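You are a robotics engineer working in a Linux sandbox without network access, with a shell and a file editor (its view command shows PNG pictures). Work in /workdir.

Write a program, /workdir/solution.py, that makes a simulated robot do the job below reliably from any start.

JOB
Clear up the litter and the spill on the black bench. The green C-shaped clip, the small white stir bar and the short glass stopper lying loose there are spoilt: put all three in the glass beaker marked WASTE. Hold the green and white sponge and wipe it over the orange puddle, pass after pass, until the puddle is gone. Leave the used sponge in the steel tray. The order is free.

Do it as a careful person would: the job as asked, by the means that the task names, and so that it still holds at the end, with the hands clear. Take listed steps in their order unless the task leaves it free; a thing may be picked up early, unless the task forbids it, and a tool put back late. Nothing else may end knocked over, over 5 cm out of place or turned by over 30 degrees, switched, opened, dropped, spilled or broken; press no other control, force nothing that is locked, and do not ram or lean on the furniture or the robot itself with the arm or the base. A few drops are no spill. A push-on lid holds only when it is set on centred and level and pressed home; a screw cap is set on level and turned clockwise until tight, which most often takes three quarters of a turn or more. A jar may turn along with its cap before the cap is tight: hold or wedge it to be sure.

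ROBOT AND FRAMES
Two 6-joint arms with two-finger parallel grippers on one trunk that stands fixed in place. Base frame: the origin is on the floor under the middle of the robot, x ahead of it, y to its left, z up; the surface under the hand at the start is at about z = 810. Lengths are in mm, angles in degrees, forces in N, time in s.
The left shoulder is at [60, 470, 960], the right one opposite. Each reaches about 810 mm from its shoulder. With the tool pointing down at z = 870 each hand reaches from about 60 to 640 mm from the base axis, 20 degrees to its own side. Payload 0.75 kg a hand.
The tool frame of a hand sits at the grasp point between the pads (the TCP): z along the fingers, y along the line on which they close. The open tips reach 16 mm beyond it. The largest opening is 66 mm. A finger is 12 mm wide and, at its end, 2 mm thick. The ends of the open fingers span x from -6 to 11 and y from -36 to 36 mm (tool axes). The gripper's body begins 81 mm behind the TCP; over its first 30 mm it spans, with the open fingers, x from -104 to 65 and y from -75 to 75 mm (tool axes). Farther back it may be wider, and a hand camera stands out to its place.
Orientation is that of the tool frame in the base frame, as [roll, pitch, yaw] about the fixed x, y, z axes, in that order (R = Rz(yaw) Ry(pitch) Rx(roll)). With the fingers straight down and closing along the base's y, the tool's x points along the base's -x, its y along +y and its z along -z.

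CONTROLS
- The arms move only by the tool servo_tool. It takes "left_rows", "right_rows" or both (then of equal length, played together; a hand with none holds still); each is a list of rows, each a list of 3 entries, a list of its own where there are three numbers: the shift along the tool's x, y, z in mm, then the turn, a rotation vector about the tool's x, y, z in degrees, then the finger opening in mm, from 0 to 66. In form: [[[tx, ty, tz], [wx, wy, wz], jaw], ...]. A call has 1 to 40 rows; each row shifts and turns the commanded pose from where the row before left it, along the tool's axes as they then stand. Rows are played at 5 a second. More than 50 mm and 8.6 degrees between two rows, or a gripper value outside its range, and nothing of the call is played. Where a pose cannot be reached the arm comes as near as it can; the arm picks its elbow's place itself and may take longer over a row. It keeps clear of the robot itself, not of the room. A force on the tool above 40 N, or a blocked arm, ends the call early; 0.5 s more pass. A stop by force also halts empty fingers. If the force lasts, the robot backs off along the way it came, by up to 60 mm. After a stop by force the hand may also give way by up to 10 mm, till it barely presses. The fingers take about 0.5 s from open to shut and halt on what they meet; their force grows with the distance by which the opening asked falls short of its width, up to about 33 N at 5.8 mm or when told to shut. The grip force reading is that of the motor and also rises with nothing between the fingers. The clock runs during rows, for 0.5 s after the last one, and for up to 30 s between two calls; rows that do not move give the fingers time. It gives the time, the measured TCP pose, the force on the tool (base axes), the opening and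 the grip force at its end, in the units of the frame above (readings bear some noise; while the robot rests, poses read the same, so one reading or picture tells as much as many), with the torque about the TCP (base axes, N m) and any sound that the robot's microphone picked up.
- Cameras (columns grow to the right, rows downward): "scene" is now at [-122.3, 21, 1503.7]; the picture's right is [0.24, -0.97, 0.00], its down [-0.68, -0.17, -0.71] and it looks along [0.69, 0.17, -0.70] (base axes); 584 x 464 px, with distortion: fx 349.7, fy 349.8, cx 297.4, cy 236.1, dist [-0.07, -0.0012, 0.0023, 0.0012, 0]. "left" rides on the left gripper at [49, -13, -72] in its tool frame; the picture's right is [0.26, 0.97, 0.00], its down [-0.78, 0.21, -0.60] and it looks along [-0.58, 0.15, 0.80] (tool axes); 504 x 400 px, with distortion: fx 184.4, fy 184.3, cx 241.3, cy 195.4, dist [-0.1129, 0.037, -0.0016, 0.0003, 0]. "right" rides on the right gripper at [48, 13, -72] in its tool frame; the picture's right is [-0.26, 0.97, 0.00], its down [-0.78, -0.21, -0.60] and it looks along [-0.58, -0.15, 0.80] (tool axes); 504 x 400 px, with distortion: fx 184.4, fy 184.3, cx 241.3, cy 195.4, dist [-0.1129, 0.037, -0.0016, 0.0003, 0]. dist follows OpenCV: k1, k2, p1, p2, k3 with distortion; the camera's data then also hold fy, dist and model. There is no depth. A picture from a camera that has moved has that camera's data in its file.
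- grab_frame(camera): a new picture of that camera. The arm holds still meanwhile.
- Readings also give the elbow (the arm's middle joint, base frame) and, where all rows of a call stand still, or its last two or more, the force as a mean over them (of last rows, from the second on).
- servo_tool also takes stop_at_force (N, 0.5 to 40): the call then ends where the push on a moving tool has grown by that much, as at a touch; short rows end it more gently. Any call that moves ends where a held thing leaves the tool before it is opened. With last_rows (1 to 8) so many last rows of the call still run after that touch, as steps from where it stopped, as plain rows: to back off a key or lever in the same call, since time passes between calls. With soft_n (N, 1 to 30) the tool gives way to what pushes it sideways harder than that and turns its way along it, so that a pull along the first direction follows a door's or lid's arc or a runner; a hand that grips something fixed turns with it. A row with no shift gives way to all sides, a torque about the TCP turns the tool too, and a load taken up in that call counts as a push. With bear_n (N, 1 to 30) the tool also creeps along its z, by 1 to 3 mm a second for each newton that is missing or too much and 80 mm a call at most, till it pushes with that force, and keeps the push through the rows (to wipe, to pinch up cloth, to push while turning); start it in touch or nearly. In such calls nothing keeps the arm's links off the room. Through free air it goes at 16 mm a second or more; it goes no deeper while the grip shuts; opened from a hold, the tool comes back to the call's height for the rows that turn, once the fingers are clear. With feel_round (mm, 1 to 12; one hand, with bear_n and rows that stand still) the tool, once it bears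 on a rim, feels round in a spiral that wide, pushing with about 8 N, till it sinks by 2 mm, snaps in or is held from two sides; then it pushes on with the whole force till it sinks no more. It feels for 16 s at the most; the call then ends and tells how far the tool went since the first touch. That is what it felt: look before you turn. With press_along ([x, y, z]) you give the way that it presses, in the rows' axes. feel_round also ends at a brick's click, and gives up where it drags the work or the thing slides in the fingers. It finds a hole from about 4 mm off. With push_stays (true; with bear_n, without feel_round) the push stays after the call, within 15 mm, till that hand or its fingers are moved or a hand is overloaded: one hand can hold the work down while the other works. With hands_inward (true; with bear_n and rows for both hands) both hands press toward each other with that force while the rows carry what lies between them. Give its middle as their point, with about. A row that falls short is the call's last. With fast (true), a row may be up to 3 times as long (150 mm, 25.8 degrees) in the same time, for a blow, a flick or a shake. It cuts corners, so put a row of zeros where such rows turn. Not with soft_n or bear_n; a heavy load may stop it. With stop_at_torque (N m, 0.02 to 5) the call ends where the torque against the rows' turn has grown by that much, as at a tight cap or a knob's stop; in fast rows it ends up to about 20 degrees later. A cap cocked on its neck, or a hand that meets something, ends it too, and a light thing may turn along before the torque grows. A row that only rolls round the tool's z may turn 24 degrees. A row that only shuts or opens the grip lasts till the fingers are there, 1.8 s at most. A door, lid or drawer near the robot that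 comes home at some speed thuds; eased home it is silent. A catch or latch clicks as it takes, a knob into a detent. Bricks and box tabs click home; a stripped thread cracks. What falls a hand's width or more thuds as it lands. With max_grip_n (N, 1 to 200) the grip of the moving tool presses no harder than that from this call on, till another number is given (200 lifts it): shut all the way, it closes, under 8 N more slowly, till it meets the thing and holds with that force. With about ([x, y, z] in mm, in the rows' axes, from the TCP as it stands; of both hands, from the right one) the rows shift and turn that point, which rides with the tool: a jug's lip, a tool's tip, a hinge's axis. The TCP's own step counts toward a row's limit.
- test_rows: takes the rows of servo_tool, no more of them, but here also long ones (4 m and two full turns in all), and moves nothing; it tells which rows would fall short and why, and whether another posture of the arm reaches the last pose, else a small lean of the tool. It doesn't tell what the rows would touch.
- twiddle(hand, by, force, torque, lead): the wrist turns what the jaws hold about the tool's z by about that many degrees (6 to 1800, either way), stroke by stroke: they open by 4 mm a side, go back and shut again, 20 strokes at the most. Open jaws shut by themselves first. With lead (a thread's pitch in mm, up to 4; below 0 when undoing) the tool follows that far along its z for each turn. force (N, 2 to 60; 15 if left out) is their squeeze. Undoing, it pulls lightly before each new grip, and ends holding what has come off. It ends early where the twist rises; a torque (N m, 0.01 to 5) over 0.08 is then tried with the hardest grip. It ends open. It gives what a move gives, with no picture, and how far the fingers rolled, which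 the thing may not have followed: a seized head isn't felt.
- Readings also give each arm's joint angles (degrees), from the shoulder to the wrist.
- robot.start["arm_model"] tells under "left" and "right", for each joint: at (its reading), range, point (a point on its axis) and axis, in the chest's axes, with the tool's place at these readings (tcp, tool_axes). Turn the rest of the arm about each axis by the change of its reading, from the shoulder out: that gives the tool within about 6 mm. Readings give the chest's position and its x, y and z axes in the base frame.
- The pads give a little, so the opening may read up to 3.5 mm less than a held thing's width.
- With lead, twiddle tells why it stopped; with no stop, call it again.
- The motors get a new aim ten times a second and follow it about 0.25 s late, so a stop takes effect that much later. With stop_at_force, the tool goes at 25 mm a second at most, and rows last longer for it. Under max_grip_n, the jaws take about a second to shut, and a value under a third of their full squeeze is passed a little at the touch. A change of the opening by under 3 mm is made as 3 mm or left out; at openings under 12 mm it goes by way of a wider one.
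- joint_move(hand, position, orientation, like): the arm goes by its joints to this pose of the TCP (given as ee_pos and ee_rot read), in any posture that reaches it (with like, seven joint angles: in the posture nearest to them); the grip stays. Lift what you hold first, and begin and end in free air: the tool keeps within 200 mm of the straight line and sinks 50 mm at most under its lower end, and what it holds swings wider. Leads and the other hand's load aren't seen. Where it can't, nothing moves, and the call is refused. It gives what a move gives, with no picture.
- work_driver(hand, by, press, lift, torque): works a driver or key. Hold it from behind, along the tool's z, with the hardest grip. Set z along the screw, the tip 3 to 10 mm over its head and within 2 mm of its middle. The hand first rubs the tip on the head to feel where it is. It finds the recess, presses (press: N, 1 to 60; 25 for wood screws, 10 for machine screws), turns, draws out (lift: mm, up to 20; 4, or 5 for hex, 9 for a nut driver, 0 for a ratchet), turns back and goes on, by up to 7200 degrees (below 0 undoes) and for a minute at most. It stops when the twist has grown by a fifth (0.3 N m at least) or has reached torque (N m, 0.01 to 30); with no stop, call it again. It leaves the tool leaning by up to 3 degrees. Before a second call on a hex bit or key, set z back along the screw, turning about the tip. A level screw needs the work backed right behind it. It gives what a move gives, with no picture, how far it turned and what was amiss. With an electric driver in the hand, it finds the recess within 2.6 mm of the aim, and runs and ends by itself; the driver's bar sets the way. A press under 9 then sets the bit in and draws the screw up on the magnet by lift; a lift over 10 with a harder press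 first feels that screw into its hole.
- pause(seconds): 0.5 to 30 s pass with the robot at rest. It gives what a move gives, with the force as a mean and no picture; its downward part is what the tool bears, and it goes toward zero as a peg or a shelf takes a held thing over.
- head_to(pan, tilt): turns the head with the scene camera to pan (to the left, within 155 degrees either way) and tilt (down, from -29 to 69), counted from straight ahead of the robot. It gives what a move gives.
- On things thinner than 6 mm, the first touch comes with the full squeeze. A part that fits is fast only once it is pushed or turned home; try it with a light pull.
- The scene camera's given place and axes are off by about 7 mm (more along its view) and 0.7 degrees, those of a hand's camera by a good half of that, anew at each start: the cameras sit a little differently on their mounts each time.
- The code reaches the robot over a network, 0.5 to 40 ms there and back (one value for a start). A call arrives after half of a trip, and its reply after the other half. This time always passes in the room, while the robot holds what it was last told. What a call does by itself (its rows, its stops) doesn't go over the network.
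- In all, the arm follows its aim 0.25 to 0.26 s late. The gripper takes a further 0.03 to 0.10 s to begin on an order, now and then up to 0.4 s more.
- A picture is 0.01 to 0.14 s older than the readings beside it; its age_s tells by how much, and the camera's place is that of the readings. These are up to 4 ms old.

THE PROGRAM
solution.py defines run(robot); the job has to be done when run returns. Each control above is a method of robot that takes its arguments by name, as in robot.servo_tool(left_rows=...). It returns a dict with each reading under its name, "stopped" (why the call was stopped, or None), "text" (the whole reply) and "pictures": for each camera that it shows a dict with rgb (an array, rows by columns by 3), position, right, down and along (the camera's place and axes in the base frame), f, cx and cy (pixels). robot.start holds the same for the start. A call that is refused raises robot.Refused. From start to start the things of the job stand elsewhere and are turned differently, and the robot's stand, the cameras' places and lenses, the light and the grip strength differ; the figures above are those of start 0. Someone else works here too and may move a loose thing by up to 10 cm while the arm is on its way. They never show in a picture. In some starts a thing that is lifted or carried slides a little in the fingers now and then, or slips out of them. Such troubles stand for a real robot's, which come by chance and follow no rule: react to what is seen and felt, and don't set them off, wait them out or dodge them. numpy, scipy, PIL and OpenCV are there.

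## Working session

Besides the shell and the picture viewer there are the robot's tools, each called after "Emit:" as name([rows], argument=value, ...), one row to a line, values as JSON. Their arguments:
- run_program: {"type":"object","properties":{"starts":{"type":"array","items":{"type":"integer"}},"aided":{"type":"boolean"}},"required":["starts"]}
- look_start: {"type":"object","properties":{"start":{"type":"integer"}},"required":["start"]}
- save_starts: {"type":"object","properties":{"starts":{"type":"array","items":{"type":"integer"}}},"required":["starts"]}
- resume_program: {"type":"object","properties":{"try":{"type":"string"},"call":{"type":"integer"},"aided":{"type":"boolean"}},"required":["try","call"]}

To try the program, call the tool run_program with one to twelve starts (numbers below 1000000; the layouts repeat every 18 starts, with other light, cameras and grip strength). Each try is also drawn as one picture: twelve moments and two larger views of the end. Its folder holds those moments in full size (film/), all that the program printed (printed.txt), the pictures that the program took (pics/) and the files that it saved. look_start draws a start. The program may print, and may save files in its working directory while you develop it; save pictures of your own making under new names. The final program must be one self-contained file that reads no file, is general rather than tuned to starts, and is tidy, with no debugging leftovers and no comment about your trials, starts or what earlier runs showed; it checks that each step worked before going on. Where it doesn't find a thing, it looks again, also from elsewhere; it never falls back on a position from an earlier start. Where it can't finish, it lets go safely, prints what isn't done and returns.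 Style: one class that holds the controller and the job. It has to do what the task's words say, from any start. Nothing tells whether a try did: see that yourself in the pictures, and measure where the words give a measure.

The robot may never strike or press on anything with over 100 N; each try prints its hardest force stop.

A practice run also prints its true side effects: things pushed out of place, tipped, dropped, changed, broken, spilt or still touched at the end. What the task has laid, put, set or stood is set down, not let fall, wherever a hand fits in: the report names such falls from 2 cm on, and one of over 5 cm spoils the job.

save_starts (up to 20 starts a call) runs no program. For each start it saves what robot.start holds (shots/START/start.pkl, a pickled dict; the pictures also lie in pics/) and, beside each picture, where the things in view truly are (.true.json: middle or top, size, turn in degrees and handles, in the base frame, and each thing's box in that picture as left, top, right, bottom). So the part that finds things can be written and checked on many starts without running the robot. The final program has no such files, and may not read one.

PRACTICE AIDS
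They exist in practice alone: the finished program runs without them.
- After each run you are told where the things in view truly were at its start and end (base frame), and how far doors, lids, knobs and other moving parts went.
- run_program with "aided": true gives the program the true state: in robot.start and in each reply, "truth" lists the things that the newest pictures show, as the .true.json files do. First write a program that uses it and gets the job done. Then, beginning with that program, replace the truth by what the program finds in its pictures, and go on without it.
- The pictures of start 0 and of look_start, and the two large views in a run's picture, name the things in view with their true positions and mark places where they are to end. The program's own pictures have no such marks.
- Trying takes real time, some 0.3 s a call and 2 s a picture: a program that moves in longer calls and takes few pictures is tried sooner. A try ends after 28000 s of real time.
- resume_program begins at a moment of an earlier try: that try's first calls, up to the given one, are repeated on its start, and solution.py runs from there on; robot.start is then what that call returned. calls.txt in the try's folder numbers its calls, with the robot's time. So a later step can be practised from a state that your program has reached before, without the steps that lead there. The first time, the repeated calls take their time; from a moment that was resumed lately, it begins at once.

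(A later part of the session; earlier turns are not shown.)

```bash
cd /workdir && sed -n 330,800p cleaner.py; cat tail.py lg.py replay.py
```

```text
        """Arcs about the shoulder that take the sponge over the wet points and touch nothing else.

        On such an arc only the first joint moves, so the pressure stays even."""
        obstacles, points = self.obstacles("sponge"), np.vstack([hand_points(35.0), self.held.points])
        radii, ways = np.linalg.norm(wet - SHOULDER[:2], axis=1), np.array([outward(point) for point in wet])
        span = max(np.ptp(radii) - 45, 0)
        radii = (radii.min() + radii.max()) / 2 + np.linspace(-span / 2, span / 2, int(np.ceil(span / 35)) + 1)
        step, plans = np.degrees(8 / radii.mean()), []
        over = max(step, (9 * step - np.ptp(ways)) / 2)
        ways = np.arange(ways.min() - over, ways.max() + over + step / 2, step)
        for twist in (0, -30, 30, -60, 60, -90, 90):
            lanes, covered = [], np.zeros(len(wet), bool)
            for radius in radii:
                spots = [(SHOULDER[:2] + radius * heading(way), way + twist) for way in ways]
                poses = [tips_at(xy, self.held.height, pointing(yaw, self.held.lean)) for xy, yaw in spots]
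                clear = [room_round(pose, points, obstacles) > 10 and stretch(pose) < FULL_REACH for pose in poses]
                lane = max((list(run) for ok, run in groupby(range(len(ways)), clear.__getitem__) if ok),
                           key=len, default=[])
                if len(lane) > 3:
                    lanes.append([poses[index] for index in lane])
                    for xy, yaw in (spots[index] for index in lane):
                        covered |= (np.abs((wet - xy) @ turn(UP * yaw)[:2, :2]) < (40, 18)).all(1)
            plans.append((covered.mean() - 2e-4 * abs(twist), lanes))
        return max(plans, key=lambda plan: plan[0])[1]

    # ------------------------------------------------------------ taking and letting go

    def close_in(self, name):
        """Comes down over a thing, looking again and again. Gives the pose for the grasp, or None."""
        for _ in range(4):
            height, rotation = self.plan_grasp(name)
            self.jaw = GRIPS[name].opening
            self.travel(self.things[name].xy, rotation)
            planned = self.things[name]
            for above, span in ((110, 150), (45, 110), (14, 90)):
                self.step(within_reach(self.things[name].xy, GRIPS[name].top + above, rotation))
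                if self.sight(self.look(), name, span) is None:
                    return None
                now = self.things[name]
                turned = 0 if name == "stopper" else wrap(now.yaw - planned.yaw, 180)
                if np.linalg.norm(now.xy - planned.xy) > 15 or abs(turned) > 20:
                    break
                rotation, planned = turn(UP * turned) @ rotation, now
            else:
                return tips_at(now.xy, height, rotation)
        return None

    def pick(self, name):
        goal, grip = self.close_in(name), GRIPS[name]
        if goal is None:
            return False
        over = grip.top - grip.height
        for count, above in enumerate((10.0, 7.0, 4.5, 3.5, 2.5, 2.0)):
            self.step(raised(goal, over + above))
            if count > 1 and self.miss(goal)[0] < 1.2:
                break
        if not self.sink(goal, [over / 2, 2.0]):
            return False
        self.set_jaw(0.0, max_grip_n=GRIP_FORCE)
        fit, (position, rotation) = self.things.pop(name), self.pose()
        outline = SHAPES[name] * [1.15, 1.15, 1]
        outline = np.vstack([outline + UP * 3, outline * [1, 1, 0] - UP * 3])
        self.held = SimpleNamespace(name=name, xy=fit.xy, rotation=rotation, height=grip.height,
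                                    lean=np.linalg.norm(swing_and_yaw(goal)[:3]),
                                    points=(placed(outline, fit.xy, fit.yaw) - position) @ rotation)
        return self.holds()

    def holds(self):
        least, most = GRIPS[self.held.name].widths
        return least < self.reading["left_width"] < most

    def release(self, opening):
        self.set_jaw(min(opening, OPEN))
        self.held = None
        self.rise()

    def set_down(self, xy, rotation, floor=0.0):
        """Lowers the held thing till it rests, from wherever the hand is over the place, and lets go."""
        self.sink(tips_at(xy, floor + self.held.height - 1, rotation), [45, 20, 8, 3])
        self.release(GRIPS[self.held.name].opening)

    def let_go(self):
        """Puts back whatever is still in the hand, and takes the hand up."""
        if self.held and self.holds():
            self.travel(self.held.xy, self.held.rotation)
            self.set_down(self.held.xy, self.held.rotation)
        elif self.held:
            self.release(self.reading["left_width"] + 14)
        self.rise()
        self.jaw = OPEN

    # ------------------------------------------------------------ the litter

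    def drop_in_beaker(self):
        """Lowers the held piece into the beaker as far as the fingers fit, and lets go."""
        for _ in range(4):
            rotation = pointing(outward(self.things["beaker"].xy), BEAKER_LEAN)
            self.travel(self.things["beaker"].xy, rotation)
            for above in (None, 35):
                if above:
                    self.step(tips_at(self.things["beaker"].xy, RIM_HEIGHT + above, rotation))
                moved = self.sight(self.look(), "beaker", 130) if self.holds() else None
                if moved is None:
                    return False
                if moved > 15:
                    break
            else:
                opening = self.reading["left_width"] + 10
                depth = float(np.clip(2.1 * (27 - opening / 2), 8, 28))
                mouth = tips_at(self.things["beaker"].xy, RIM_HEIGHT, rotation)
                for along in (-20, 0, depth / 2, depth):
                    self.step((mouth[0] + rotation[:, 2] * along, rotation), stride=15.0)
                if not self.holds():
                    return False
                self.release(opening)
                return True
        return False

    def lies_about(self, name):
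        """Whether the piece has been seen on the bench, outside the beaker."""
        return name in self.things and not ("beaker" in self.things and np.linalg.norm(
            self.things[name].xy - self.things["beaker"].xy) < RIM_RADIUS)

    def clear_litter(self, name):
        for _ in range(5):
            if self.lies_about(name) and "beaker" in self.things:
                if self.pick(name) and self.drop_in_beaker():
                    return True
                self.let_go()
            self.survey([name, "beaker"])
            if not self.lies_about(name):
                return name in self.things
        return False

    # ------------------------------------------------------------ the spill

    def stroke(self, lane, press):
        """Presses the sponge down at one end of a lane and wipes to and fro three times."""
        self.move(raised(lane[0], 40))
        self.sink(raised(lane[0], -press), [20, 9, 3])
        position, rotation = read_pose(self.reading)
        sweep = outward(lane[-1][0]) - outward(lane[0][0])
        arc = [(SHOULDER + turn(UP * angle) @ (position - SHOULDER), turn(UP * angle) @ rotation)
               for angle in np.linspace(0, sweep, len(lane) // 2 + 1)]
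        for _ in range(3):
            if not self.play(rows_through(arc + arc[-2::-1], self.jaw)):
                break
        self.step(raised(self.pose(), 65))

    def wipe(self):
        """Wipes pass after pass till no tinge is left, or the sponge is lost."""
        wet = self.spill
        for press in (4.0, 5.0, 6.0, 7.0, 7.0):
            lanes = self.plan_lanes(wet[::max(1, len(wet) // 400)])
            if not lanes:
                return False
            position, rotation = lanes[0][0]
            self.travel((position + rotation @ TIP)[:2], rotation)
            for lane in lanes:
                if not self.holds():
                    return False
                self.stroke(lane, press)
            self.travel(self.spill.mean(0) + (20, 0), rotation, TRAVEL + 15)
            if not self.holds():
                return False
            wet = find_wet(self.look("scene"), self.spill)
            if not len(wet):
                return True
        return False

    def put_in_tray(self):
        for _ in range(4):
            _, xy, rotation = self.plan_rest(self.held.lean)
            self.travel(xy, rotation)
            for height in (None, 90):
                if height:
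                    self.step(tips_at(xy, height, rotation))
                if not self.holds():
                    return
                if (self.sight(self.look("scene"), "tray", 260) or 0) > 15:
                    break
            else:
                self.set_down(xy, rotation, TRAY_DEPTH)
                return

    def sponge_in_tray(self):
        if not {"sponge", "tray"} <= set(self.things):
            return False
        sponge, tray = self.things["sponge"], self.things["tray"]
        corners = (placed(SHAPES["sponge"], sponge.xy, sponge.yaw)[:, :2] - tray.xy) @ turn(UP * tray.yaw)[:2, :2]
        return bool((np.abs(corners) < TRAY_FLOOR / 2 + 18).all())

    def clear_spill(self):
        for _ in range(5):
            if {"sponge", "tray"} <= set(self.things) and self.pick("sponge"):
                if "puddle" not in self.done and self.wipe():
                    self.done.add("puddle")
                if self.holds():
                    self.put_in_tray()
            self.let_go()
            self.survey(["sponge", "tray"])
            if "sponge" not in self.things or ("puddle" in self.done and self.sponge_in_tray()):
                return

    # ------------------------------------------------------------ the whole job

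    def work(self):
        self.park_right_arm()
        self.reading = self.robot.head_to(pan=12, tilt=50)
        self.calibrate_mount()
        self.survey(list(LEVELS))
        if "puddle" in self.things:
            self.spill = self.things["puddle"].points
        for name in LITTER:
            if self.clear_litter(name):
                self.done.add(name)
        if self.spill is not None:
            self.clear_spill()
        if self.sponge_in_tray():
            self.done.add("sponge")

    def run(self):
        try:
            self.work()
        except (RuntimeError, self.robot.Refused) as trouble:
            print("Stopped:", trouble)
            self.let_go()
        aims = {**{name: f"the {name} is not known to be in the beaker" for name in LITTER},
                "puddle": "the puddle is not wiped up", "sponge": "the sponge is not in the tray"}
        undone = [text for name, text in aims.items() if name not in self.done]
        print("Not done: " + "; ".join(undone) if undone else "All done.")


def run(robot):
    BenchCleaner(robot).run()


# ======== development only
import pickle as _pk, time as _tm, traceback as _tb
_LOG = open('log.txt', 'w')
_N = {'joint clip': 'clip', 'glass stopper': 'stopper', 'waste beaker': 'beaker', 'steel tray': 'tray'}
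def _p(*a): print(*a, file=_LOG, flush=True)
np.set_printoptions(suppress=True, linewidth=200, precision=1)
class _Spy:
    def __init__(s, robot):
        s.r = robot; s.start = robot.start; s.Refused = robot.Refused; s.calls = [('start', {}, robot.start)]; s.truth = {}; s.note(robot.start)
    def note(s, r):
        for t in r.get('truth', []):
            n = _N.get(t['name'], t['name']); c = np.array(t.get('centre', t.get('top')))
            if n == 'tray' and 'top' not in t: continue
            if n in LEVELS and n in s.truth:
                o = np.array(s.truth[n].get('centre', s.truth[n].get('top')))
                if np.linalg.norm(c - o) > 2.5: _p('  TRUTH', n, o, '->', c, 'tilt', t.get('tilt'))
            s.truth[n] = t
    def __getattr__(s, n):
        def f(**k):
            r = getattr(s.r, n)(**k); s.note(r); s.calls.append((n, k, r))
            if n == 'grab_frame': _p('  #%d pic' % (len(s.calls) - 1), k['camera'])
            elif 'left_ee_pos' in r:
                _p('  #%d' % (len(s.calls) - 1), 't%.0f' % r['t'], len(k.get('left_rows', [])), np.array(r['left_ee_pos']), 'F', np.array(r['left_force']), 'w', r['left_width'], r['left_finger_force'], r['stopped'] or '')
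            return r
        return f
def _wrap(name, after=None):
    g = getattr(BenchCleaner, name)
    def f(self, *a, **k):
        args = [x for x in a if isinstance(x, (str, int, float, list)) and len(str(x)) < 70]
        if not after: _p('>', name, args)
        r = g(self, *a, **k)
        if after: after(self, a, r)
        elif r is None or isinstance(r, (bool, np.bool_, float)): _p('<', name, r)
        return r
    setattr(BenchCleaner, name, f)
def _thing(self, n):
    f = self.things[n]; t = self.robot.truth.get(n)
    e = '' if t is None else 'ERR %s' % (f.xy - np.array(t.get('centre', t.get('top'))[:2]))
    return '%s %s grain %.1f yaw %.0f grown %.1f misfit %.2f merit %.2f whole %d %s' % (n, f.xy, f.grain, f.yaw, getattr(f, 'grown', 0), getattr(f, 'misfit', getattr(f, 'share', 0)), f.merit, f.whole, e)
def _survey(self, a, r):
    _p('SURVEY', a[0], 'views', len(r), 'rays', len(self.rays), 'errors', self.errors)
    for n in self.things: _p('   ', _thing(self, n))
_wrap('survey', _survey)
_wrap('sight', lambda s, a, r: _p('   sight', None if r is None else round(r, 1), _thing(s, a[1])))
_wrap('step', lambda s, a, r: _p('      miss', np.array(s.miss(a[0])), 'tip z %.1f' % ((s.pose()[0] + s.pose()[1] @ TIP)[2] - BENCH), 'reach %.0f' % stretch(s.pose())))
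for _n in ('calibrate_mount', 'clear_litter', 'pick', 'drop_in_beaker', 'set_down', 'clear_spill', 'wipe', 'stroke', 'put_in_tray', 'let_go'):
    if hasattr(BenchCleaner, _n): _wrap(_n)
_fw = find_wet
def find_wet(*a):
    r = _fw(*a); _p('   WET', len(r) * 2.25, r.mean(0) if len(r) else ''); return r
_wrap('plan_lanes', lambda s, a, r: _p('   LANES', [len(l) for l in r], [round(swing_and_yaw(l[0])[3] - outward(l[0][0])) for l in r], 'lean %.0f' % s.held.lean))
_fm = fit_mount
def fit_mount(v, m):
    r = _fm(v, m); _p('   mount', r[0][0], 'share %.2f' % r[1]); return r
_run = run
def run(robot):
    spy = _Spy(robot); t0 = _tm.process_time()
    try: _run(spy)
    except Exception:
        _p(_tb.format_exc()); print(_tb.format_exc()[-600:])
    finally:
        _p('cpu %.0f' % (_tm.process_time() - t0))
        for c in spy.calls:
            for p in c[2].get('pictures', {}).values(): p['rgb'] = cv2.imencode('.png', np.asarray(p['rgb']))[1]
        _pk.dump(spy.calls, open('log.pkl', 'wb'))
import sys,re,glob
# lg.py run [brief|from to]
d=sorted(glob.glob('/workdir/runs/'+sys.argv[1]+'*'))
for r in d:
    s=open(r+'/log.txt').read()
    s=re.sub(r'\n +miss',' miss',s);s=re.sub(r' +',' ',s);L=s.split('\n')
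    print('=====',r.split('/')[-1],open(r+'/printed.txt').read().strip()[-300:])
    if len(sys.argv)>3:
        n=0
        for l in L:
            m=re.match(r' ?#(\d+)',l)
            if m:n=int(m.group(1))
            if int(sys.argv[2])<=n<=int(sys.argv[3]):print(l[:230])
    else:
        n=0
        for l in L:
            m=re.match(r' ?#(\d+)',l)
            if m:n=int(m.group(1))
            stop=m and re.search(r' w [\d.]+ [\d.]+ [A-Za-z]',l.split(' miss')[0]+' ') 
            if stop or re.search(r'False|None [a-z]|WET|LANES|Trace|Error|SURVEY|share 0.[0-7]',l) or ('TRUTH' in l and re.search(sys.argv[2] if len(sys.argv)>2 else 'TRUTH (beaker|tray)',l)) or (re.search(r'sight ([\d.]+)',l) and float(re.search(r'sight ([\d.]+)',l).group(1))>5): print(n,l.split(' errors')[0][:200])
import pickle,glob,sys,importlib
import numpy as np,cv2
sys.path.insert(0,'/workdir')
import final as F
from final import *
np.set_printoptions(suppress=True,linewidth=220,precision=1)
class Stop(BaseException): pass
class Fake:
    class Refused(Exception): pass
    def __init__(s,run,upto):
        s.L=pickle.load(open(glob.glob('/workdir/runs/'+run+'*')[0]+'/log.pkl','rb'));s.n=0;s.upto=upto
        for c in s.L:
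            for p in c[2].get('pictures',{}).values(): p['rgb']=cv2.imdecode(p['rgb'],1)
        s.start=s.L[0][2]
    def __getattr__(s,n):
        def f(**k):
            if s.n>=s.upto or s.n+1>=len(s.L): raise Stop()
            s.n+=1
            if s.L[s.n][0]!=n: print('diverged at',s.n,n,s.L[s.n][0]);raise Stop()
            return s.L[s.n][2]
        return f
def replay(run,upto):
    r=Fake(run,upto);c=BenchCleaner(r);c.views={};g=c.look
    def look(*a):
        v=g(*a);c.views[r.n]=v;return v
    c.look=look
    try:c.run()
    except Stop:pass
    return c
def show(im,name='/workdir/my/m.png'): cv2.imwrite(name,np.clip(im,0,255).astype('u1')[...,::-1] if im.ndim==3 else im)
def desc(f): return ' '.join('%s=%s'%(k,round(float(v),2) if np.ndim(v)==0 else v) for k,v in vars(f).items() if k in('xy','yaw','grown','misfit','whole','area','peak','merit','score','share'))
```

```bash
cd /workdir && ls runs runs/010_start7 runs/010_start7/film runs/010_start7/pics | head -120; python3 lg.py 010_start7 105 200 | grep -v TRUTH | cut -c1-170
```

```text
runs:
002_start0
003_start0
003_start13
003_start4
004_start0
005_start1
005_start3
005_start7
005_start8
007_start0
008_start10
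009_start1
009_start3
009_start8
010_start11
010_start12
010_start13
010_start2
010_start4
010_start5
010_start6
010_start7
010_start9

runs/010_start7:
calls.txt
film
film.png
log.pkl
log.txt
pics
printed.txt
solution.py

runs/010_start7/film:
00_0s.png
01_29s.png
02_53s.png
03_77s.png
04_100s.png
05_124s.png
06_156s.png
07_185s.png
08_228s.png
09_274s.png
10_304s.png
11_341s.png

runs/010_start7/pics:
000_left.json
000_left.png
000_right.json
000_right.png
000_scene.json
000_scene.png
004_left.json
004_left.png
007_left.json
007_left.png
009_scene.json
009_scene.png
011_left.json
011_left.png
013_left.json
013_left.png
016_left.json
016_left.png
020_left.json
020_left.png
022_left.json
022_left.png
024_left.json
024_left.png
040_left.json
040_left.png
042_left.json
042_left.png
054_left.json
054_left.png
056_left.json
056_left.png
058_left.json
058_left.png
074_left.json
074_left.png
076_left.json
076_left.png
088_left.json
088_left.png
090_left.json
090_left.png
092_left.json
092_left.png
107_left.json
107_left.png
109_left.json
109_left.png
121_left.json
121_left.png
123_left.json
123_left.png
125_left.json
125_left.png
180_scene.json
180_scene.png
210_scene.json
210_scene.png
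238_scene.json
238_scene.png
268_scene.json
268_scene.png
286_scene.json
286_scene.png
288_scene.json
288_scene.png
290_scene.json
290_scene.png
301_scene.json
301_scene.png
===== 010_start7 Not done: the puddle is not wiped up; the sponge is not in the tray
 #105 pic left
 sight 0.4 sponge [301.2 343.4] grain 0.8 yaw 163 grown 0.8 misfit 0.30 merit 0.46 whole 0 ERR [ 0.2 -1.6]
 #106 t120 2 [298.4 343. 872.7] F [-0.5 -1.9 8. ] w 65.8 0.0 miss [2.3 0.6 0.7] tip z 46.6 reach 197
 #107 pic left
 sight 0.6 sponge [301.2 342.8] grain 0.7 yaw 164 grown 0.8 misfit 0.42 merit 0.91 whole 1 ERR [ 0.2 -2.2]
 #108 t121 2 [296.1 341.5 868. ] F [ 0.2 -1.7 7.6] w 65.8 0.0 miss [0.5 0.1 0.1] tip z 42.1 reach 195
 #109 t122 2 [296.2 341.4 865. ] F [0.7 0.3 8. ] w 65.8 0.1 miss [0.7 0.1 0.4] tip z 39.1 reach 194
 #110 t123 2 [296. 341.3 862.9] F [-0.4 0.2 8. ] w 65.8 0.0 miss [0.7 0.5 0.1] tip z 37.0 reach 193
 #111 t124 3 [296.1 338.9 848.7] F [-0.8 -3.6 5.1] w 65.8 0.3 miss [1.3 2.1 0.5] tip z 23.1 reach 187
 #112 t125 2 [295.9 338.5 838.1] F [-2.3 -5.8 4.8] w 66.1 1.0 miss [1.6 0.7 0.5] tip z 12.7 reach 184
 #113 t126 2 [293.5 340.1 833.9] F [ 0.7 -3.7 1.2] w 65.8 0.6 miss [ 1.5 -1.6 0.6] tip z 8.4 reach 183
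 #114 t130 3 [292.5 341.5 832.8] F [-3.1 0.8 1.9] w 31.5 8.6 
 #115 t131 3 [292.3 341.5 832.6] F [-5. -1.4 2.4] w 27.6 10.6 
 #116 t132 3 [292.3 341.6 832.6] F [-4.7 -1.9 2.7] w 27.6 10.3 
< pick True
> wipe []
 LANES [10, 9, 9] [0, 0, 0] lean 28
 #117 t134 5 [287. 344.6 902.4] F [ 3.5 -2.4 -12.3] w 25.2 10.7 miss [ 9. -11. 2.4] tip z 76.1 reach 214
 #118 t136 4 [ 293.9 344.3 1000. ] F [ 3.8 -2.3 -9.9] w 24.1 10.7 miss [ 4.9 -1.5 1.4] tip z 173.5 reach 278
 #119 t138 7 [ 364.3 154.8 1012.6] F [-9.6 9.7 -5.1] w 23.4 10.6 miss [ 9.9 13. 0.8] tip z 188.0 reach 411
> stroke [4.0]
 #120 t140 5 [362.7 141.3 881.1] F [-0.1 0.3 6.5] w 22.8 10.4 miss [7.5 6.5 1.3] tip z 56.5 reach 364
 #121 t141 4 [355.7 142.8 850.1] F [ 0.3 -2.6 7.1] w 22.8 11.1 miss [ 1.4 -0.3 0.3] tip z 25.7 reach 352
 #122 t142 2 [356.3 144.7 839.9] F [ 2.2 -1.6 7.5] w 22.8 10.7 miss [1.7 0.4 0.7] tip z 15.4 reach 349
 #123 t143 2 [354.4 142.5 834.1] F [-0.3 -1.5 8.9] w 22.8 10.7 miss [1.5 0.7 0.3] tip z 9.7 reach 349
 #124 t144 2 [355.2 142.9 831.6] F [-0.6 0.5 8.1] w 22.8 10.4 miss [1. 1.2 0.3] tip z 7.2 reach 348
 #125 t145 2 [355.5 143.4 830.9] F [ 0.4 -1.4 9.4] w 22.8 10.1 miss [0.8 0.4 0.2] tip z 6.4 reach 349
 #126 t147 10 [357.7 147.6 828.8] F [ 4.8 -0.6 7.2] w 21.0 10.7 
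 #127 t150 10 [358.2 149. 828.3] F [-1.1 2.8 6.3] w 21.0 10.8 
 #128 t152 10 [357.6 148.1 828.3] F [4.1 0.9 7.4] w 21.0 11.0 
 #129 t153 3 [350.2 152.6 875. ] F [ 1.3 0.4 -11.3] w 21.0 11.2 miss [ 10.4 -18.5 2.8] tip z 50.3 reach 357
< stroke None
> stroke [4.0]
 #130 t154 2 [371.1 127.4 887.8] F [-7.9 9.3 2.7] w 21.0 11.0 miss [ 2.2 13.6 1.5] tip z 63.6 reach 378
 #131 t156 4 [375.3 126.2 855.6] F [ 2.6 -0.9 7. ] w 21.0 11.3 miss [6.2 5.2 0.8] tip z 31.2 reach 376
 #132 t157 3 [370.9 126.9 840.1] F [ 2.1 -1.9 6.6] w 21.0 10.8 miss [2.1 0.7 0.5] tip z 15.7 reach 371
 #133 t158 2 [369.3 127.1 834.9] F [ 1. -3.2 7.3] w 21.0 10.7 miss [1.2 1.5 0.2] tip z 10.5 reach 371
 #134 t158 2 [368.9 127.6 831.7] F [ 2.1 -3.1 9.8] w 21.0 11.2 miss [0.7 1.3 0.4] tip z 7.3 reach 369
 #135 t159 2 [368.1 127.8 830. ] F [-4.9 4.1 7. ] w 21.0 11.7 miss [ 1.3 -0.4 0.5] tip z 5.6 reach 369
 #136 t162 8 [372.6 131.6 829. ] F [3. 0.5 6.6] w 21.0 10.3 
 #137 t164 8 [372.5 132.9 828.6] F [-1.3 6.5 6.7] w 20.6 10.6 
 #138 t166 8 [372.3 131.7 828.8] F [4.2 0. 8.1] w 20.6 11.0 
 #139 t167 3 [364.1 135.7 870.2] F [ 0.1 0.5 -10.8] w 21.0 11.1 miss [ 10.9 -23.8 3. ] tip z 45.7 reach 377
< stroke None
> stroke [4.0]
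 #140 t168 2 [387.1 112.4 891.5] F [-7.1 9.8 3.6] w 21.0 11.1 miss [ 2.9 17.4 1.6] tip z 67.4 reach 399
 #141 t169 2 [386.1 112.4 875.5] F [-7.5 10.2 3.4] w 21.0 11.0 miss [1.7 1.2 0.3] tip z 51.2 reach 400
 #142 t170 3 [387. 110.2 853.6] F [ 3.1 -1.3 6.8] w 21.0 11.1 miss [4.1 3.3 0.7] tip z 29.3 reach 396
 #143 t171 2 [382.6 112. 840.4] F [ 1.1 -2. 6.4] w 21.0 11.3 miss [1.5 1.1 0.3] tip z 16.1 reach 392
 #144 t172 2 [383.9 111.2 834.5] F [ 0.8 -2.5 7.8] w 21.0 11.2 miss [1.5 1.2 0.3] tip z 10.2 reach 391
 #145 t173 2 [384. 112.6 832.2] F [-1.7 -0.6 8.2] w 21.0 11.4 miss [0.5 1.9 0.3] tip z 7.9 reach 390
 #146 t174 2 [384.7 113.6 830.4] F [-3.9 4.7 6.1] w 21.0 11.3 miss [1.6 0.1 0.5] tip z 6.1 reach 390
 #147 t176 8 [388. 117.2 829. ] F [ 6.3 -1.8 6.8] w 20.6 10.4 
 #148 t178 8 [388.1 118.2 828.3] F [3. 2.6 4.6] w 21.0 10.8 
 #149 t180 8 [388.6 118.8 828.8] F [1.8 1.8 6.8] w 20.6 10.6 
 #150 t181 3 [380.7 120.9 870.5] F [ 1.5 -0.3 -10.6] w 21.0 10.5 miss [ 10. -23.4 2.7] tip z 46.0 reach 398
< stroke None
 #151 t183 5 [379.6 120.2 948.7] F [ 2. -0.4 -9.9] w 21.0 11.0 miss [ 3.4 -1.8 0.6] tip z 124.2 reach 424
 #152 t184 3 [380.4 121.2 998. ] F [ 0.4 -1.5 -9.9] w 21.0 12.0 miss [ 3.2 -1.5 0.9] tip z 173.5 reach 444
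 #153 t185 3 [ 420.7 166.7 1016.5] F [ 5.6 -5.2 -5.8] w 21.0 11.3 miss [1.7 2.9 0.7] tip z 192.9 reach 443
 #154 pic scene
 WET 2799.0 [416.3 194.8]
 LANES [6, 4] [0, 0] lean 28
 #155 t186 3 [ 384.1 179.5 1005.8] F [ 13.2 -11.1 2.5] w 21.0 11.1 miss [3.8 6.2 0.5] tip z 181.2 reach 405
> stroke [5.0]
 #156 t188 5 [382.1 177.4 889.6] F [ 2.3 -1. 7.3] w 21.0 11.1 miss [ 5. 15. 2.7] tip z 65.0 reach 349
 #157 t189 2 [376.4 175.7 874.5] F [-0.3 -1.1 4.7] w 21.0 11.3 miss [ 2.1 -0. 0.4] tip z 50.0 reach 348
 #158 t190 3 [376.2 177.4 848.6] F [ 0.4 -2.6 7. ] w 21.0 11.1 miss [ 1. -1. 0.3] tip z 24.0 reach 342
 #159 t191 2 [377.6 177.4 838.8] F [ 0.4 -3.1 6.7] w 21.0 11.0 miss [0.8 0.3 0.5] tip z 14.3 reach 343
 #160 t192 2 [378.8 176.3 833.8] F [ 2.4 -0.5 9.3] w 21.0 11.0 miss [2.3 1.3 0.5] tip z 9.3 reach 341
 #161 t192 2 [377.1 176.2 831.5] F [ 2.4 -3.1 8.7] w 21.0 11.3 miss [0.7 2. 0.4] tip z 7.0 reach 340
 #162 t193 2 [376.6 176.8 830.4] F [ 2.2 -0.4 9.9] w 21.0 11.4 miss [0.2 0.9 0.2] tip z 5.9 reach 339
 #163 t194 2 [376.4 176.5 829.3] F [-2.2 2.8 6.7] w 21.0 10.8 miss [ 0.1 -0.2 0.1] tip z 4.8 reach 340
 #164 t196 6 [378.2 179.7 828.8] F [-3.7 6.3 5.9] w 21.0 11.6 
 #165 t198 6 [377.8 179.6 828.6] F [-2.3 7.2 5.8] w 21.0 11.2 
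 #166 t200 6 [378.5 179.6 828.4] F [-1.8 4.6 8.8] w 21.0 10.8 
 #167 t201 3 [370.3 183.1 870.4] F [ -0.5 -0.2 -11.4] w 21.0 10.8 miss [ 10.7 -23.2 3.1] tip z 45.6 reach 350
< stroke None
> stroke [5.0]
 #168 t202 2 [399.3 155.2 891.7] F [-10. 8.7 1.3] w 21.0 11.3 miss [ 2.9 17.5 1.7] tip z 67.5 reach 378
 #169 t203 2 [400.9 156.9 875.6] F [-5.8 5.5 4.4] w 21.0 11.4 miss [1.7 1.2 0.2] tip z 51.2 reach 379
 #170 t204 3 [402.4 156.2 853. ] F [ 3. -1.9 7.6] w 21.0 11.4 miss [3.9 3.7 0.9] tip z 28.7 reach 373
 #171 t205 3 [400.8 157. 838.3] F [ 1.2 -1.6 7.6] w 21.0 11.6 miss [ 2.3 -0.1 0.3] tip z 13.9 reach 372
 #172 t206 2 [399.6 156.6 834.1] F [ 2.1 -1.3 7.3] w 21.0 11.2 miss [1.1 1.7 0.2] tip z 9.7 reach 371
 #173 t207 2 [398.4 154.7 830. ] F [-1.4 0.7 8.1] w 21.0 11.3 miss [2.1 0.6 0.3] tip z 5.6 reach 370
 #174 t208 4 [399.6 156.5 829.7] F [ 2.7 -0.7 6. ] w 21.0 11.0 
 #175 t209 4 [399.9 156.7 829.4] F [0. 4. 7.5] w 21.0 11.2 
 #176 t211 4 [399.2 157.2 829. ] F [0.7 4.4 4.9] w 21.0 10.6 
 #177 t212 3 [391.8 161. 870.2] F [ 0.4 0.3 -11.4] w 21.0 11.5 miss [ 10.1 -24. 3.4] tip z 45.6 reach 379
< stroke None
 #178 t213 5 [391.4 160.4 951.2] F [ 0.1 -1.8 -11.5] w 21.0 11.7 miss [3. 1.1 0.9] tip z 126.7 reach 406
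 #179 t214 3 [391.3 162.7 998.8] F [ 0.4 -2.1 -9.4] w 21.0 11.3 miss [ 3.1 -0.7 1.1] tip z 174.3 reach 426
 #180 t215 2 [ 419.8 167.1 1029.4] F [-11.5 8. -6.2] w 21.0 11.5 miss [ 1.9 15.2 1.7] tip z 205.2 reach 443
 #181 t216 2 [ 421.1 165.6 1019.8] F [-2.1 2.8 2.3] w 21.0 10.9 miss [2.5 5.5 0.8] tip z 195.5 reach 443
 #182 pic scene
 WET 2310.75 [418. 197.9]
 LANES [6, 4] [0, 0] lean 28
 #183 t218 3 [385.7 179. 985.1] F [ 13.5 -10.5 1.4] w 21.0 11.3 miss [ 3.3 -14.6 1.9] tip z 160.4 reach 403
> stroke [6.0]
 #184 t219 4 [381.6 179.7 892. ] F [ 0.7 -2.1 7.4] w 21.0 11.2 miss [ 1.8 17.6 2.1] tip z 67.6 reach 348
 #185 t220 2 [379.2 181. 872.8] F [-4.2 2.3 3.5] w 21.0 11.3 miss [ 2. -1.8 0.4] tip z 48.2 reach 348
 #186 t221 3 [382.3 177.6 849. ] F [ 2. -1.9 6.8] w 21.0 11.3 miss [3.1 0.5 0.4] tip z 24.5 reach 346
 #187 t222 2 [378.7 178. 838.3] F [ 0. -3.2 7.3] w 21.0 11.2 miss [1. 0.8 0.4] tip z 13.8 reach 342
 #188 t223 2 [380.7 177.6 832.9] F [ 0.8 -2.8 8.4] w 21.0 11.4 miss [1.9 1.4 0.3] tip z 8.4 reach 342
 #189 t224 2 [381.1 178.7 830.8] F [ 2.3 -1.8 10.1] w 21.0 11.9 miss [2.1 2.3 0.4] tip z 6.3 reach 341
 #190 t225 2 [379.5 177.1 828.5] F [-2.1 0.9 8.9] w 21.0 11.2 miss [1.5 0.1 0.4] tip z 4.1 reach 340
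 #191 t227 6 [385.7 184.6 828.1] F [3.7 4.2 9.5] w 21.7 13.8 
 #192 t228 6 [385.5 184.1 828.1] F [ 5.1 1.4 10.6] w 20.6 13.1 
 #193 t230 6 [383.6 182.2 828. ] F [6.3 3.3 7.9] w 20.6 12.8 
 #194 t231 3 [374.2 183.9 869.8] F [ 0.5 -0.9 -10.3] w 20.3 12.0 miss [ 11.9 -23.4 3.6] tip z 45.1 reach 352
< stroke None
> stroke [6.0]
 #195 t232 2 [401.5 161.4 889.2] F [-9.4 9.4 3.4] w 20.3 11.7 miss [ 1.3 14.9 1.5] tip z 64.9 reach 375
 #196 t233 4 [405.2 157. 852.7] F [ 3. -0.7 6.6] w 20.3 12.0 miss [6.8 4.4 0.9] tip z 28.4 reach 375
 #197 t234 3 [398.7 160.7 838.4] F [ 0.5 -0.7 6.3] w 20.3 12.2 miss [0.9 1. 0.1] tip z 14.0 reach 368
 #198 t235 2 [399.4 160.1 833.1] F [-2.2 1. 8.6] w 20.3 11.8 miss [0.2 1.7 0.1] tip z 8.7 reach 368
 #199 t236 2 [400.2 158.9 830.2] F [ 0.4 -0.9 9.6] w 20.3 11.9 miss [1.7 1.8 0.5] tip z 5.8 reach 368
 #200 t237 2 [399.6 159.1 828.9] F [-4.9 4. 8.5] w 20.3 11.9 miss [1.3 0.5 0.3] tip z 4.5 reach 367
```

View /workdir/runs/010_start7/film.png

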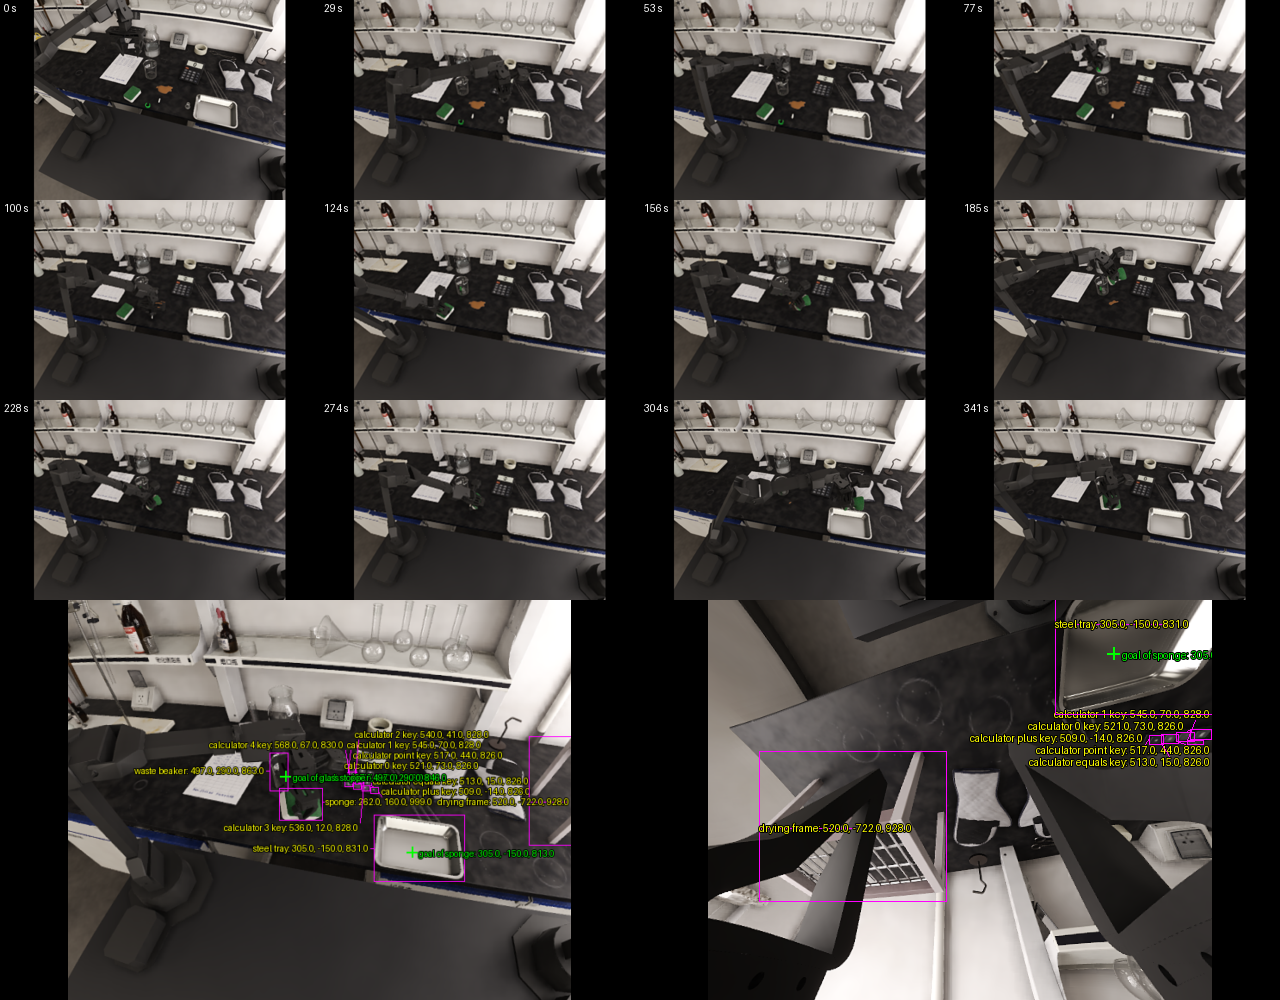

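```bash
cd /workdir && python3 lg.py 010_start7 200 300 | grep -v TRUTH | grep -E "WET|LANES|<|>|sight|pic|SURVEY" | cut -c1-150;  python3 lg.py 010_start7 255 300 | grep -v TRUTH | cut -c1-150
```

```text
< stroke None
 #208 pic scene
 WET 1881.0 [417.6 202.4]
 LANES [6, 6] [30, 30] lean 28
> stroke [7.0]
< stroke None
> stroke [7.0]
< stroke None
 #236 pic scene
 WET 814.5 [407.8 215.2]
 LANES [6] [0] lean 28
> stroke [7.0]
< stroke None
 #253 pic scene
 WET 699.75 [409.8 215. ]
< wipe False
> put_in_tray []
 #255 pic scene
 sight 0.6 tray [ 307.5 -155.2] grain 2.6 yaw 90 grown -0.0 misfit 1.09 merit 0.42 whole 0 ERR [ 2.5 -5.2]
 #257 pic scene
 sight None tray [ 307.5 -155.2] grain 2.6 yaw 90 grown -0.0 misfit 1.09 merit 0.42 whole 0 ERR [ 2.5 -5.2]
> set_down [3.0]
< set_down None
< put_in_tray None
> let_go []
< let_go None
 #268 pic scene
 #270 pic left
 #272 pic left
 #274 pic left
 #276 pic left
 #278 pic left
 #280 pic left
 #282 pic left
 #284 pic left
SURVEY ['sponge', 'tray'] views 9 rays 36 errors [-1.1 -0.2 -0. 2.9 0.4 0.5 0. 0. -0. 0.6 -0.3 0.3 0.4 0.1 -0.4 4. 1.5 -9. ]
< clear_spill None
===== 010_start7 Not done: the puddle is not wiped up; the sponge is not in the tray
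 #255 pic scene
 sight 0.6 tray [ 307.5 -155.2] grain 2.6 yaw 90 grown -0.0 misfit 1.09 merit 0.42 whole 0 ERR [ 2.5 -5.2]
 #256 t305 4 [ 304.2 -131.3 915.4] F [-10. 24.2 -2.2] w 19.6 12.2 miss [1.4 3.2 0.3] tip z 93.2 reach 574
 #257 pic scene
 sight None tray [ 307.5 -155.2] grain 2.6 yaw 90 grown -0.0 misfit 1.09 merit 0.42 whole 0 ERR [ 2.5 -5.2]
> set_down [3.0]
 #258 t306 4 [ 303.9 -132. 881.6] F [ 3. -3.3 6.1] w 19.6 12.7 miss [2.2 2.4 0.7] tip z 59.4 reach 567
 #259 t308 3 [ 300.2 -131.8 854.2] F [-1.2 1.6 4.5] w 19.6 12.0 miss [3.6 0.1 0.6] tip z 32.1 reach 564
 #260 t308 2 [ 303.2 -130.7 842.9] F [ 0.5 -4.1 6. ] w 19.6 12.4 miss [0.9 0.7 0.2] tip z 20.7 reach 562
 #261 t309 2 [ 304.3 -130. 837.5] F [ 2.6 -3.5 6.1] w 19.6 12.7 miss [1.6 0.3 0.2] tip z 15.3 reach 561
 #262 t310 2 [ 304.1 -129.1 834.6] F [-1.7 3.8 6.1] w 19.6 12.8 miss [1.7 0.3 0.2] tip z 12.3 reach 560
 #263 t312 3 [ 303.7 -128.3 832.2] F [-0.3 0.6 5.5] w 65.8 0.7 
 #264 t313 5 [ 300.7 -124.3 878.2] F [-0.3 0. -9.1] w 65.8 0.2 miss [ 6.5 -34.1 3. ] tip z 55.9 reach 570
 #265 t315 4 [ 303.8 -126.4 998.7] F [ 1.7 -6.2 -6.7] w 65.8 0.6 miss [0.8 2.2 0.5] tip z 177.2 reach 570
< set_down None
< put_in_tray None
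> let_go []
< let_go None
 #266 t319 18 [ 302.3 452.8 1066. ] F [10.6 -1.3 1.5] w 65.8 1.2 miss [ 4.7 -8.6 6.1] tip z 241.4 reach 383
 #267 t320 2 [ 298.7 457.8 1077.8] F [-9.5 1.8 -9.3] w 65.8 0.4 miss [6.2 2.3 1. ] tip z 252.3 reach 395
 #268 pic scene
 #269 t322 8 [ 386. 225.6 1060.2] F [-13. 11.2 -8.3] w 65.8 0.4 miss [5.5 0.5 1.9] tip z 235.5 reach 510
 #270 pic left
 #271 t324 8 [402.5 179.5 999.6] F [-13. 12.2 -3.9] w 65.8 0.6 miss [ 2.1 -0. 1.2] tip z 175.0 reach 511
 #272 pic left
 #273 t328 16 [ 408.4 216.5 1007.1] F [ 15. -12.2 1.5] w 65.8 0.2 miss [ 7.2 -12.6 1.2] tip z 182.4 reach 499
 #274 pic left
 #275 t331 15 [ 332.5 24.4 1013.3] F [-10.5 22.1 -7.6] w 65.8 0.3 miss [ 6.7 13.5 0.6] tip z 188.5 reach 566
 #276 pic left
 #277 t334 9 [307.1 333. 994.4] F [12.1 -8.7 3. ] w 65.8 0.1 miss [ 9.5 -5.8 0.8] tip z 169.2 reach 365
 #278 pic left
 #279 t336 9 [ 480.4 97.3 1010.2] F [-15.9 13.5 -6.4] w 65.8 0.8 miss [ 7. 10.6 0.8] tip z 185.6 reach 559
 #280 pic left
 #281 t339 9 [507.4 376.3 984.8] F [21.1 -6. 1.4] w 65.8 0.0 miss [ 5.9 -14.7 1. ] tip z 160.3 reach 508
 #282 pic left
 #283 t341 10 [260.8 163.9 998.1] F [-2.4 6.5 -6.6] w 65.8 0.6 miss [ 7.8 -1.9 2.6] tip z 173.1 reach 442
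 #284 pic left
SURVEY ['sponge', 'tray'] views 9 rays 36 errors [-1.1 -0.2 -0. 2.9 0.4 0.5 0. 0. -0. 0.6 -0.3 0.3 0.4 0.1 -0.4 4. 1.5 -9. ]
 puddle [653. 27.9] grain 3.1 yaw 0 grown 0.0 misfit 0.00 merit 0.15 whole 1 
 beaker [497.4 288.8] grain 1.0 yaw 0 grown 1.4 misfit 0.99 merit 0.82 whole 1 ERR [ 0.4 -1.2]
 tray [ 307.6 -154.4] grain 2.6 yaw 90 grown 1.1 misfit 0.96 merit 0.89 whole 1 ERR [ 2.6 -4.4]
< clear_spill None
cpu 22
```

```bash
cd /workdir && cat mont.py; python3 - <<'E'
import cv2,numpy as np,glob
ims=[]
for f,(x,y) in [('05_124s',(200,265)),('06_156s',(280,240)),('07_185s',(280,170)),('08_228s',(270,230)),('09_274s',(270,230)),('10_304s',(340,230)),('11_341s',(260,230))]:
    im=cv2.imread('runs/010_start7/film/%s.png'%f); print(im.shape)
    c=im[y-70:y+70,x-70:x+70]; c=cv2.resize(c,None,fx=2.3,fy=2.3,interpolation=cv2.INTER_CUBIC)
    c=(255*(c/255.)**0.6).astype('u1'); ims.append(c)
ims.append(np.zeros_like(ims[0]))
cv2.imwrite('my/m.png',np.vstack([np.hstack(ims[:4]),np.hstack(ims[4:])]))
E
grep "TRUTH sponge" runs/010_start7/log.txt | cut -c1-100 | head -40
```

```text
import sys,glob
from PIL import Image, ImageDraw
def mont(files,out,cols=4,scale=1.0,crop=None):
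    ims=[Image.open(f).convert('RGB') for f in files]
    if crop: ims=[i.crop(crop) for i in ims]
    w=int(max(i.width for i in ims)*scale);h=int(max(i.height for i in ims)*scale)
    W=Image.new('RGB',(w*cols,h*((len(ims)+cols-1)//cols)))
    for k,i in enumerate(ims):
        i=i.resize((int(i.width*scale),int(i.height*scale)),Image.BICUBIC)
        ImageDraw.Draw(i).text((3,3),files[k].split('/')[-1][:-4],fill=(255,255,0))
        W.paste(i,((k%cols)*w,(k//cols)*h))
    W.save(out)
if __name__=='__main__':
    mont(sys.argv[4:],sys.argv[1],int(sys.argv[2]),float(sys.argv[3]))
(400, 640, 3)
(400, 640, 3)
(400, 640, 3)
(400, 640, 3)
(400, 640, 3)
(400, 640, 3)
(400, 640, 3)
  TRUTH sponge [301. 345. 826.] -> [301. 343. 828.] tilt None
  TRUTH sponge [301. 343. 828.] -> [300. 342. 832.] tilt None
  TRUTH sponge [300. 342. 832.] -> [300. 346. 836.] tilt None
  TRUTH sponge [300. 346. 836.] -> [298. 347. 838.] tilt None
  TRUTH sponge [298. 347. 839.] -> [290. 347. 906.] tilt None
  TRUTH sponge [290. 347. 906.] -> [ 296.  345. 1003.] tilt None
  TRUTH sponge [ 296.  345. 1003.] -> [ 368.  156. 1018.] tilt None
  TRUTH sponge [ 368.  156. 1018.] -> [369. 144. 886.] tilt None
  TRUTH sponge [369. 144. 886.] -> [362. 145. 855.] tilt None
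  TRUTH sponge [362. 145. 855.] -> [363. 148. 845.] tilt None
  TRUTH sponge [363. 148. 845.] -> [361. 146. 840.] tilt None
  TRUTH sponge [362. 147. 838.] -> [365. 152. 838.] tilt None
  TRUTH sponge [365. 153. 837.] -> [356. 154. 882.] tilt None
  TRUTH sponge [356. 154. 882.] -> [377. 130. 895.] tilt None
  TRUTH sponge [377. 130. 895.] -> [382. 129. 862.] tilt None
  TRUTH sponge [382. 129. 862.] -> [378. 130. 847.] tilt None
  TRUTH sponge [378. 130. 847.] -> [376. 130. 842.] tilt None
  TRUTH sponge [375. 131. 838.] -> [380. 136. 838.] tilt None
  TRUTH sponge [380. 136. 838.] -> [370. 137. 877.] tilt None
  TRUTH sponge [370. 137. 877.] -> [393. 115. 899.] tilt None
  TRUTH sponge [393. 115. 899.] -> [392. 115. 883.] tilt None
  TRUTH sponge [392. 115. 883.] -> [393. 113. 861.] tilt None
  TRUTH sponge [393. 113. 861.] -> [389. 115. 848.] tilt None
  TRUTH sponge [389. 115. 848.] -> [390. 114. 842.] tilt None
  TRUTH sponge [391. 117. 839.] -> [396. 122. 838.] tilt None
  TRUTH sponge [396. 123. 838.] -> [387. 123. 878.] tilt None
  TRUTH sponge [387. 123. 878.] -> [384. 121. 955.] tilt None
  TRUTH sponge [384. 121. 955.] -> [ 384.  122. 1005.] tilt None
  TRUTH sponge [ 384.  122. 1005.] -> [ 424.  167. 1024.] tilt None
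  TRUTH sponge [ 424.  167. 1024.] -> [ 388.  181. 1012.] tilt None
  TRUTH sponge [ 388.  181. 1012.] -> [387. 181. 896.] tilt None
  TRUTH sponge [387. 181. 896.] -> [382. 178. 881.] tilt None
  TRUTH sponge [382. 178. 881.] -> [382. 180. 855.] tilt None
  TRUTH sponge [382. 180. 855.] -> [384. 181. 845.] tilt None
  TRUTH sponge [384. 181. 845.] -> [385. 180. 841.] tilt None
  TRUTH sponge [383. 180. 838.] -> [385. 184. 837.] tilt None
  TRUTH sponge [386. 184. 837.] -> [376. 185. 877.] tilt None
  TRUTH sponge [376. 185. 877.] -> [405. 158. 899.] tilt None
  TRUTH sponge [405. 158. 899.] -> [407. 160. 882.] tilt None
  TRUTH sponge [407. 160. 882.] -> [409. 160. 860.] tilt None
```

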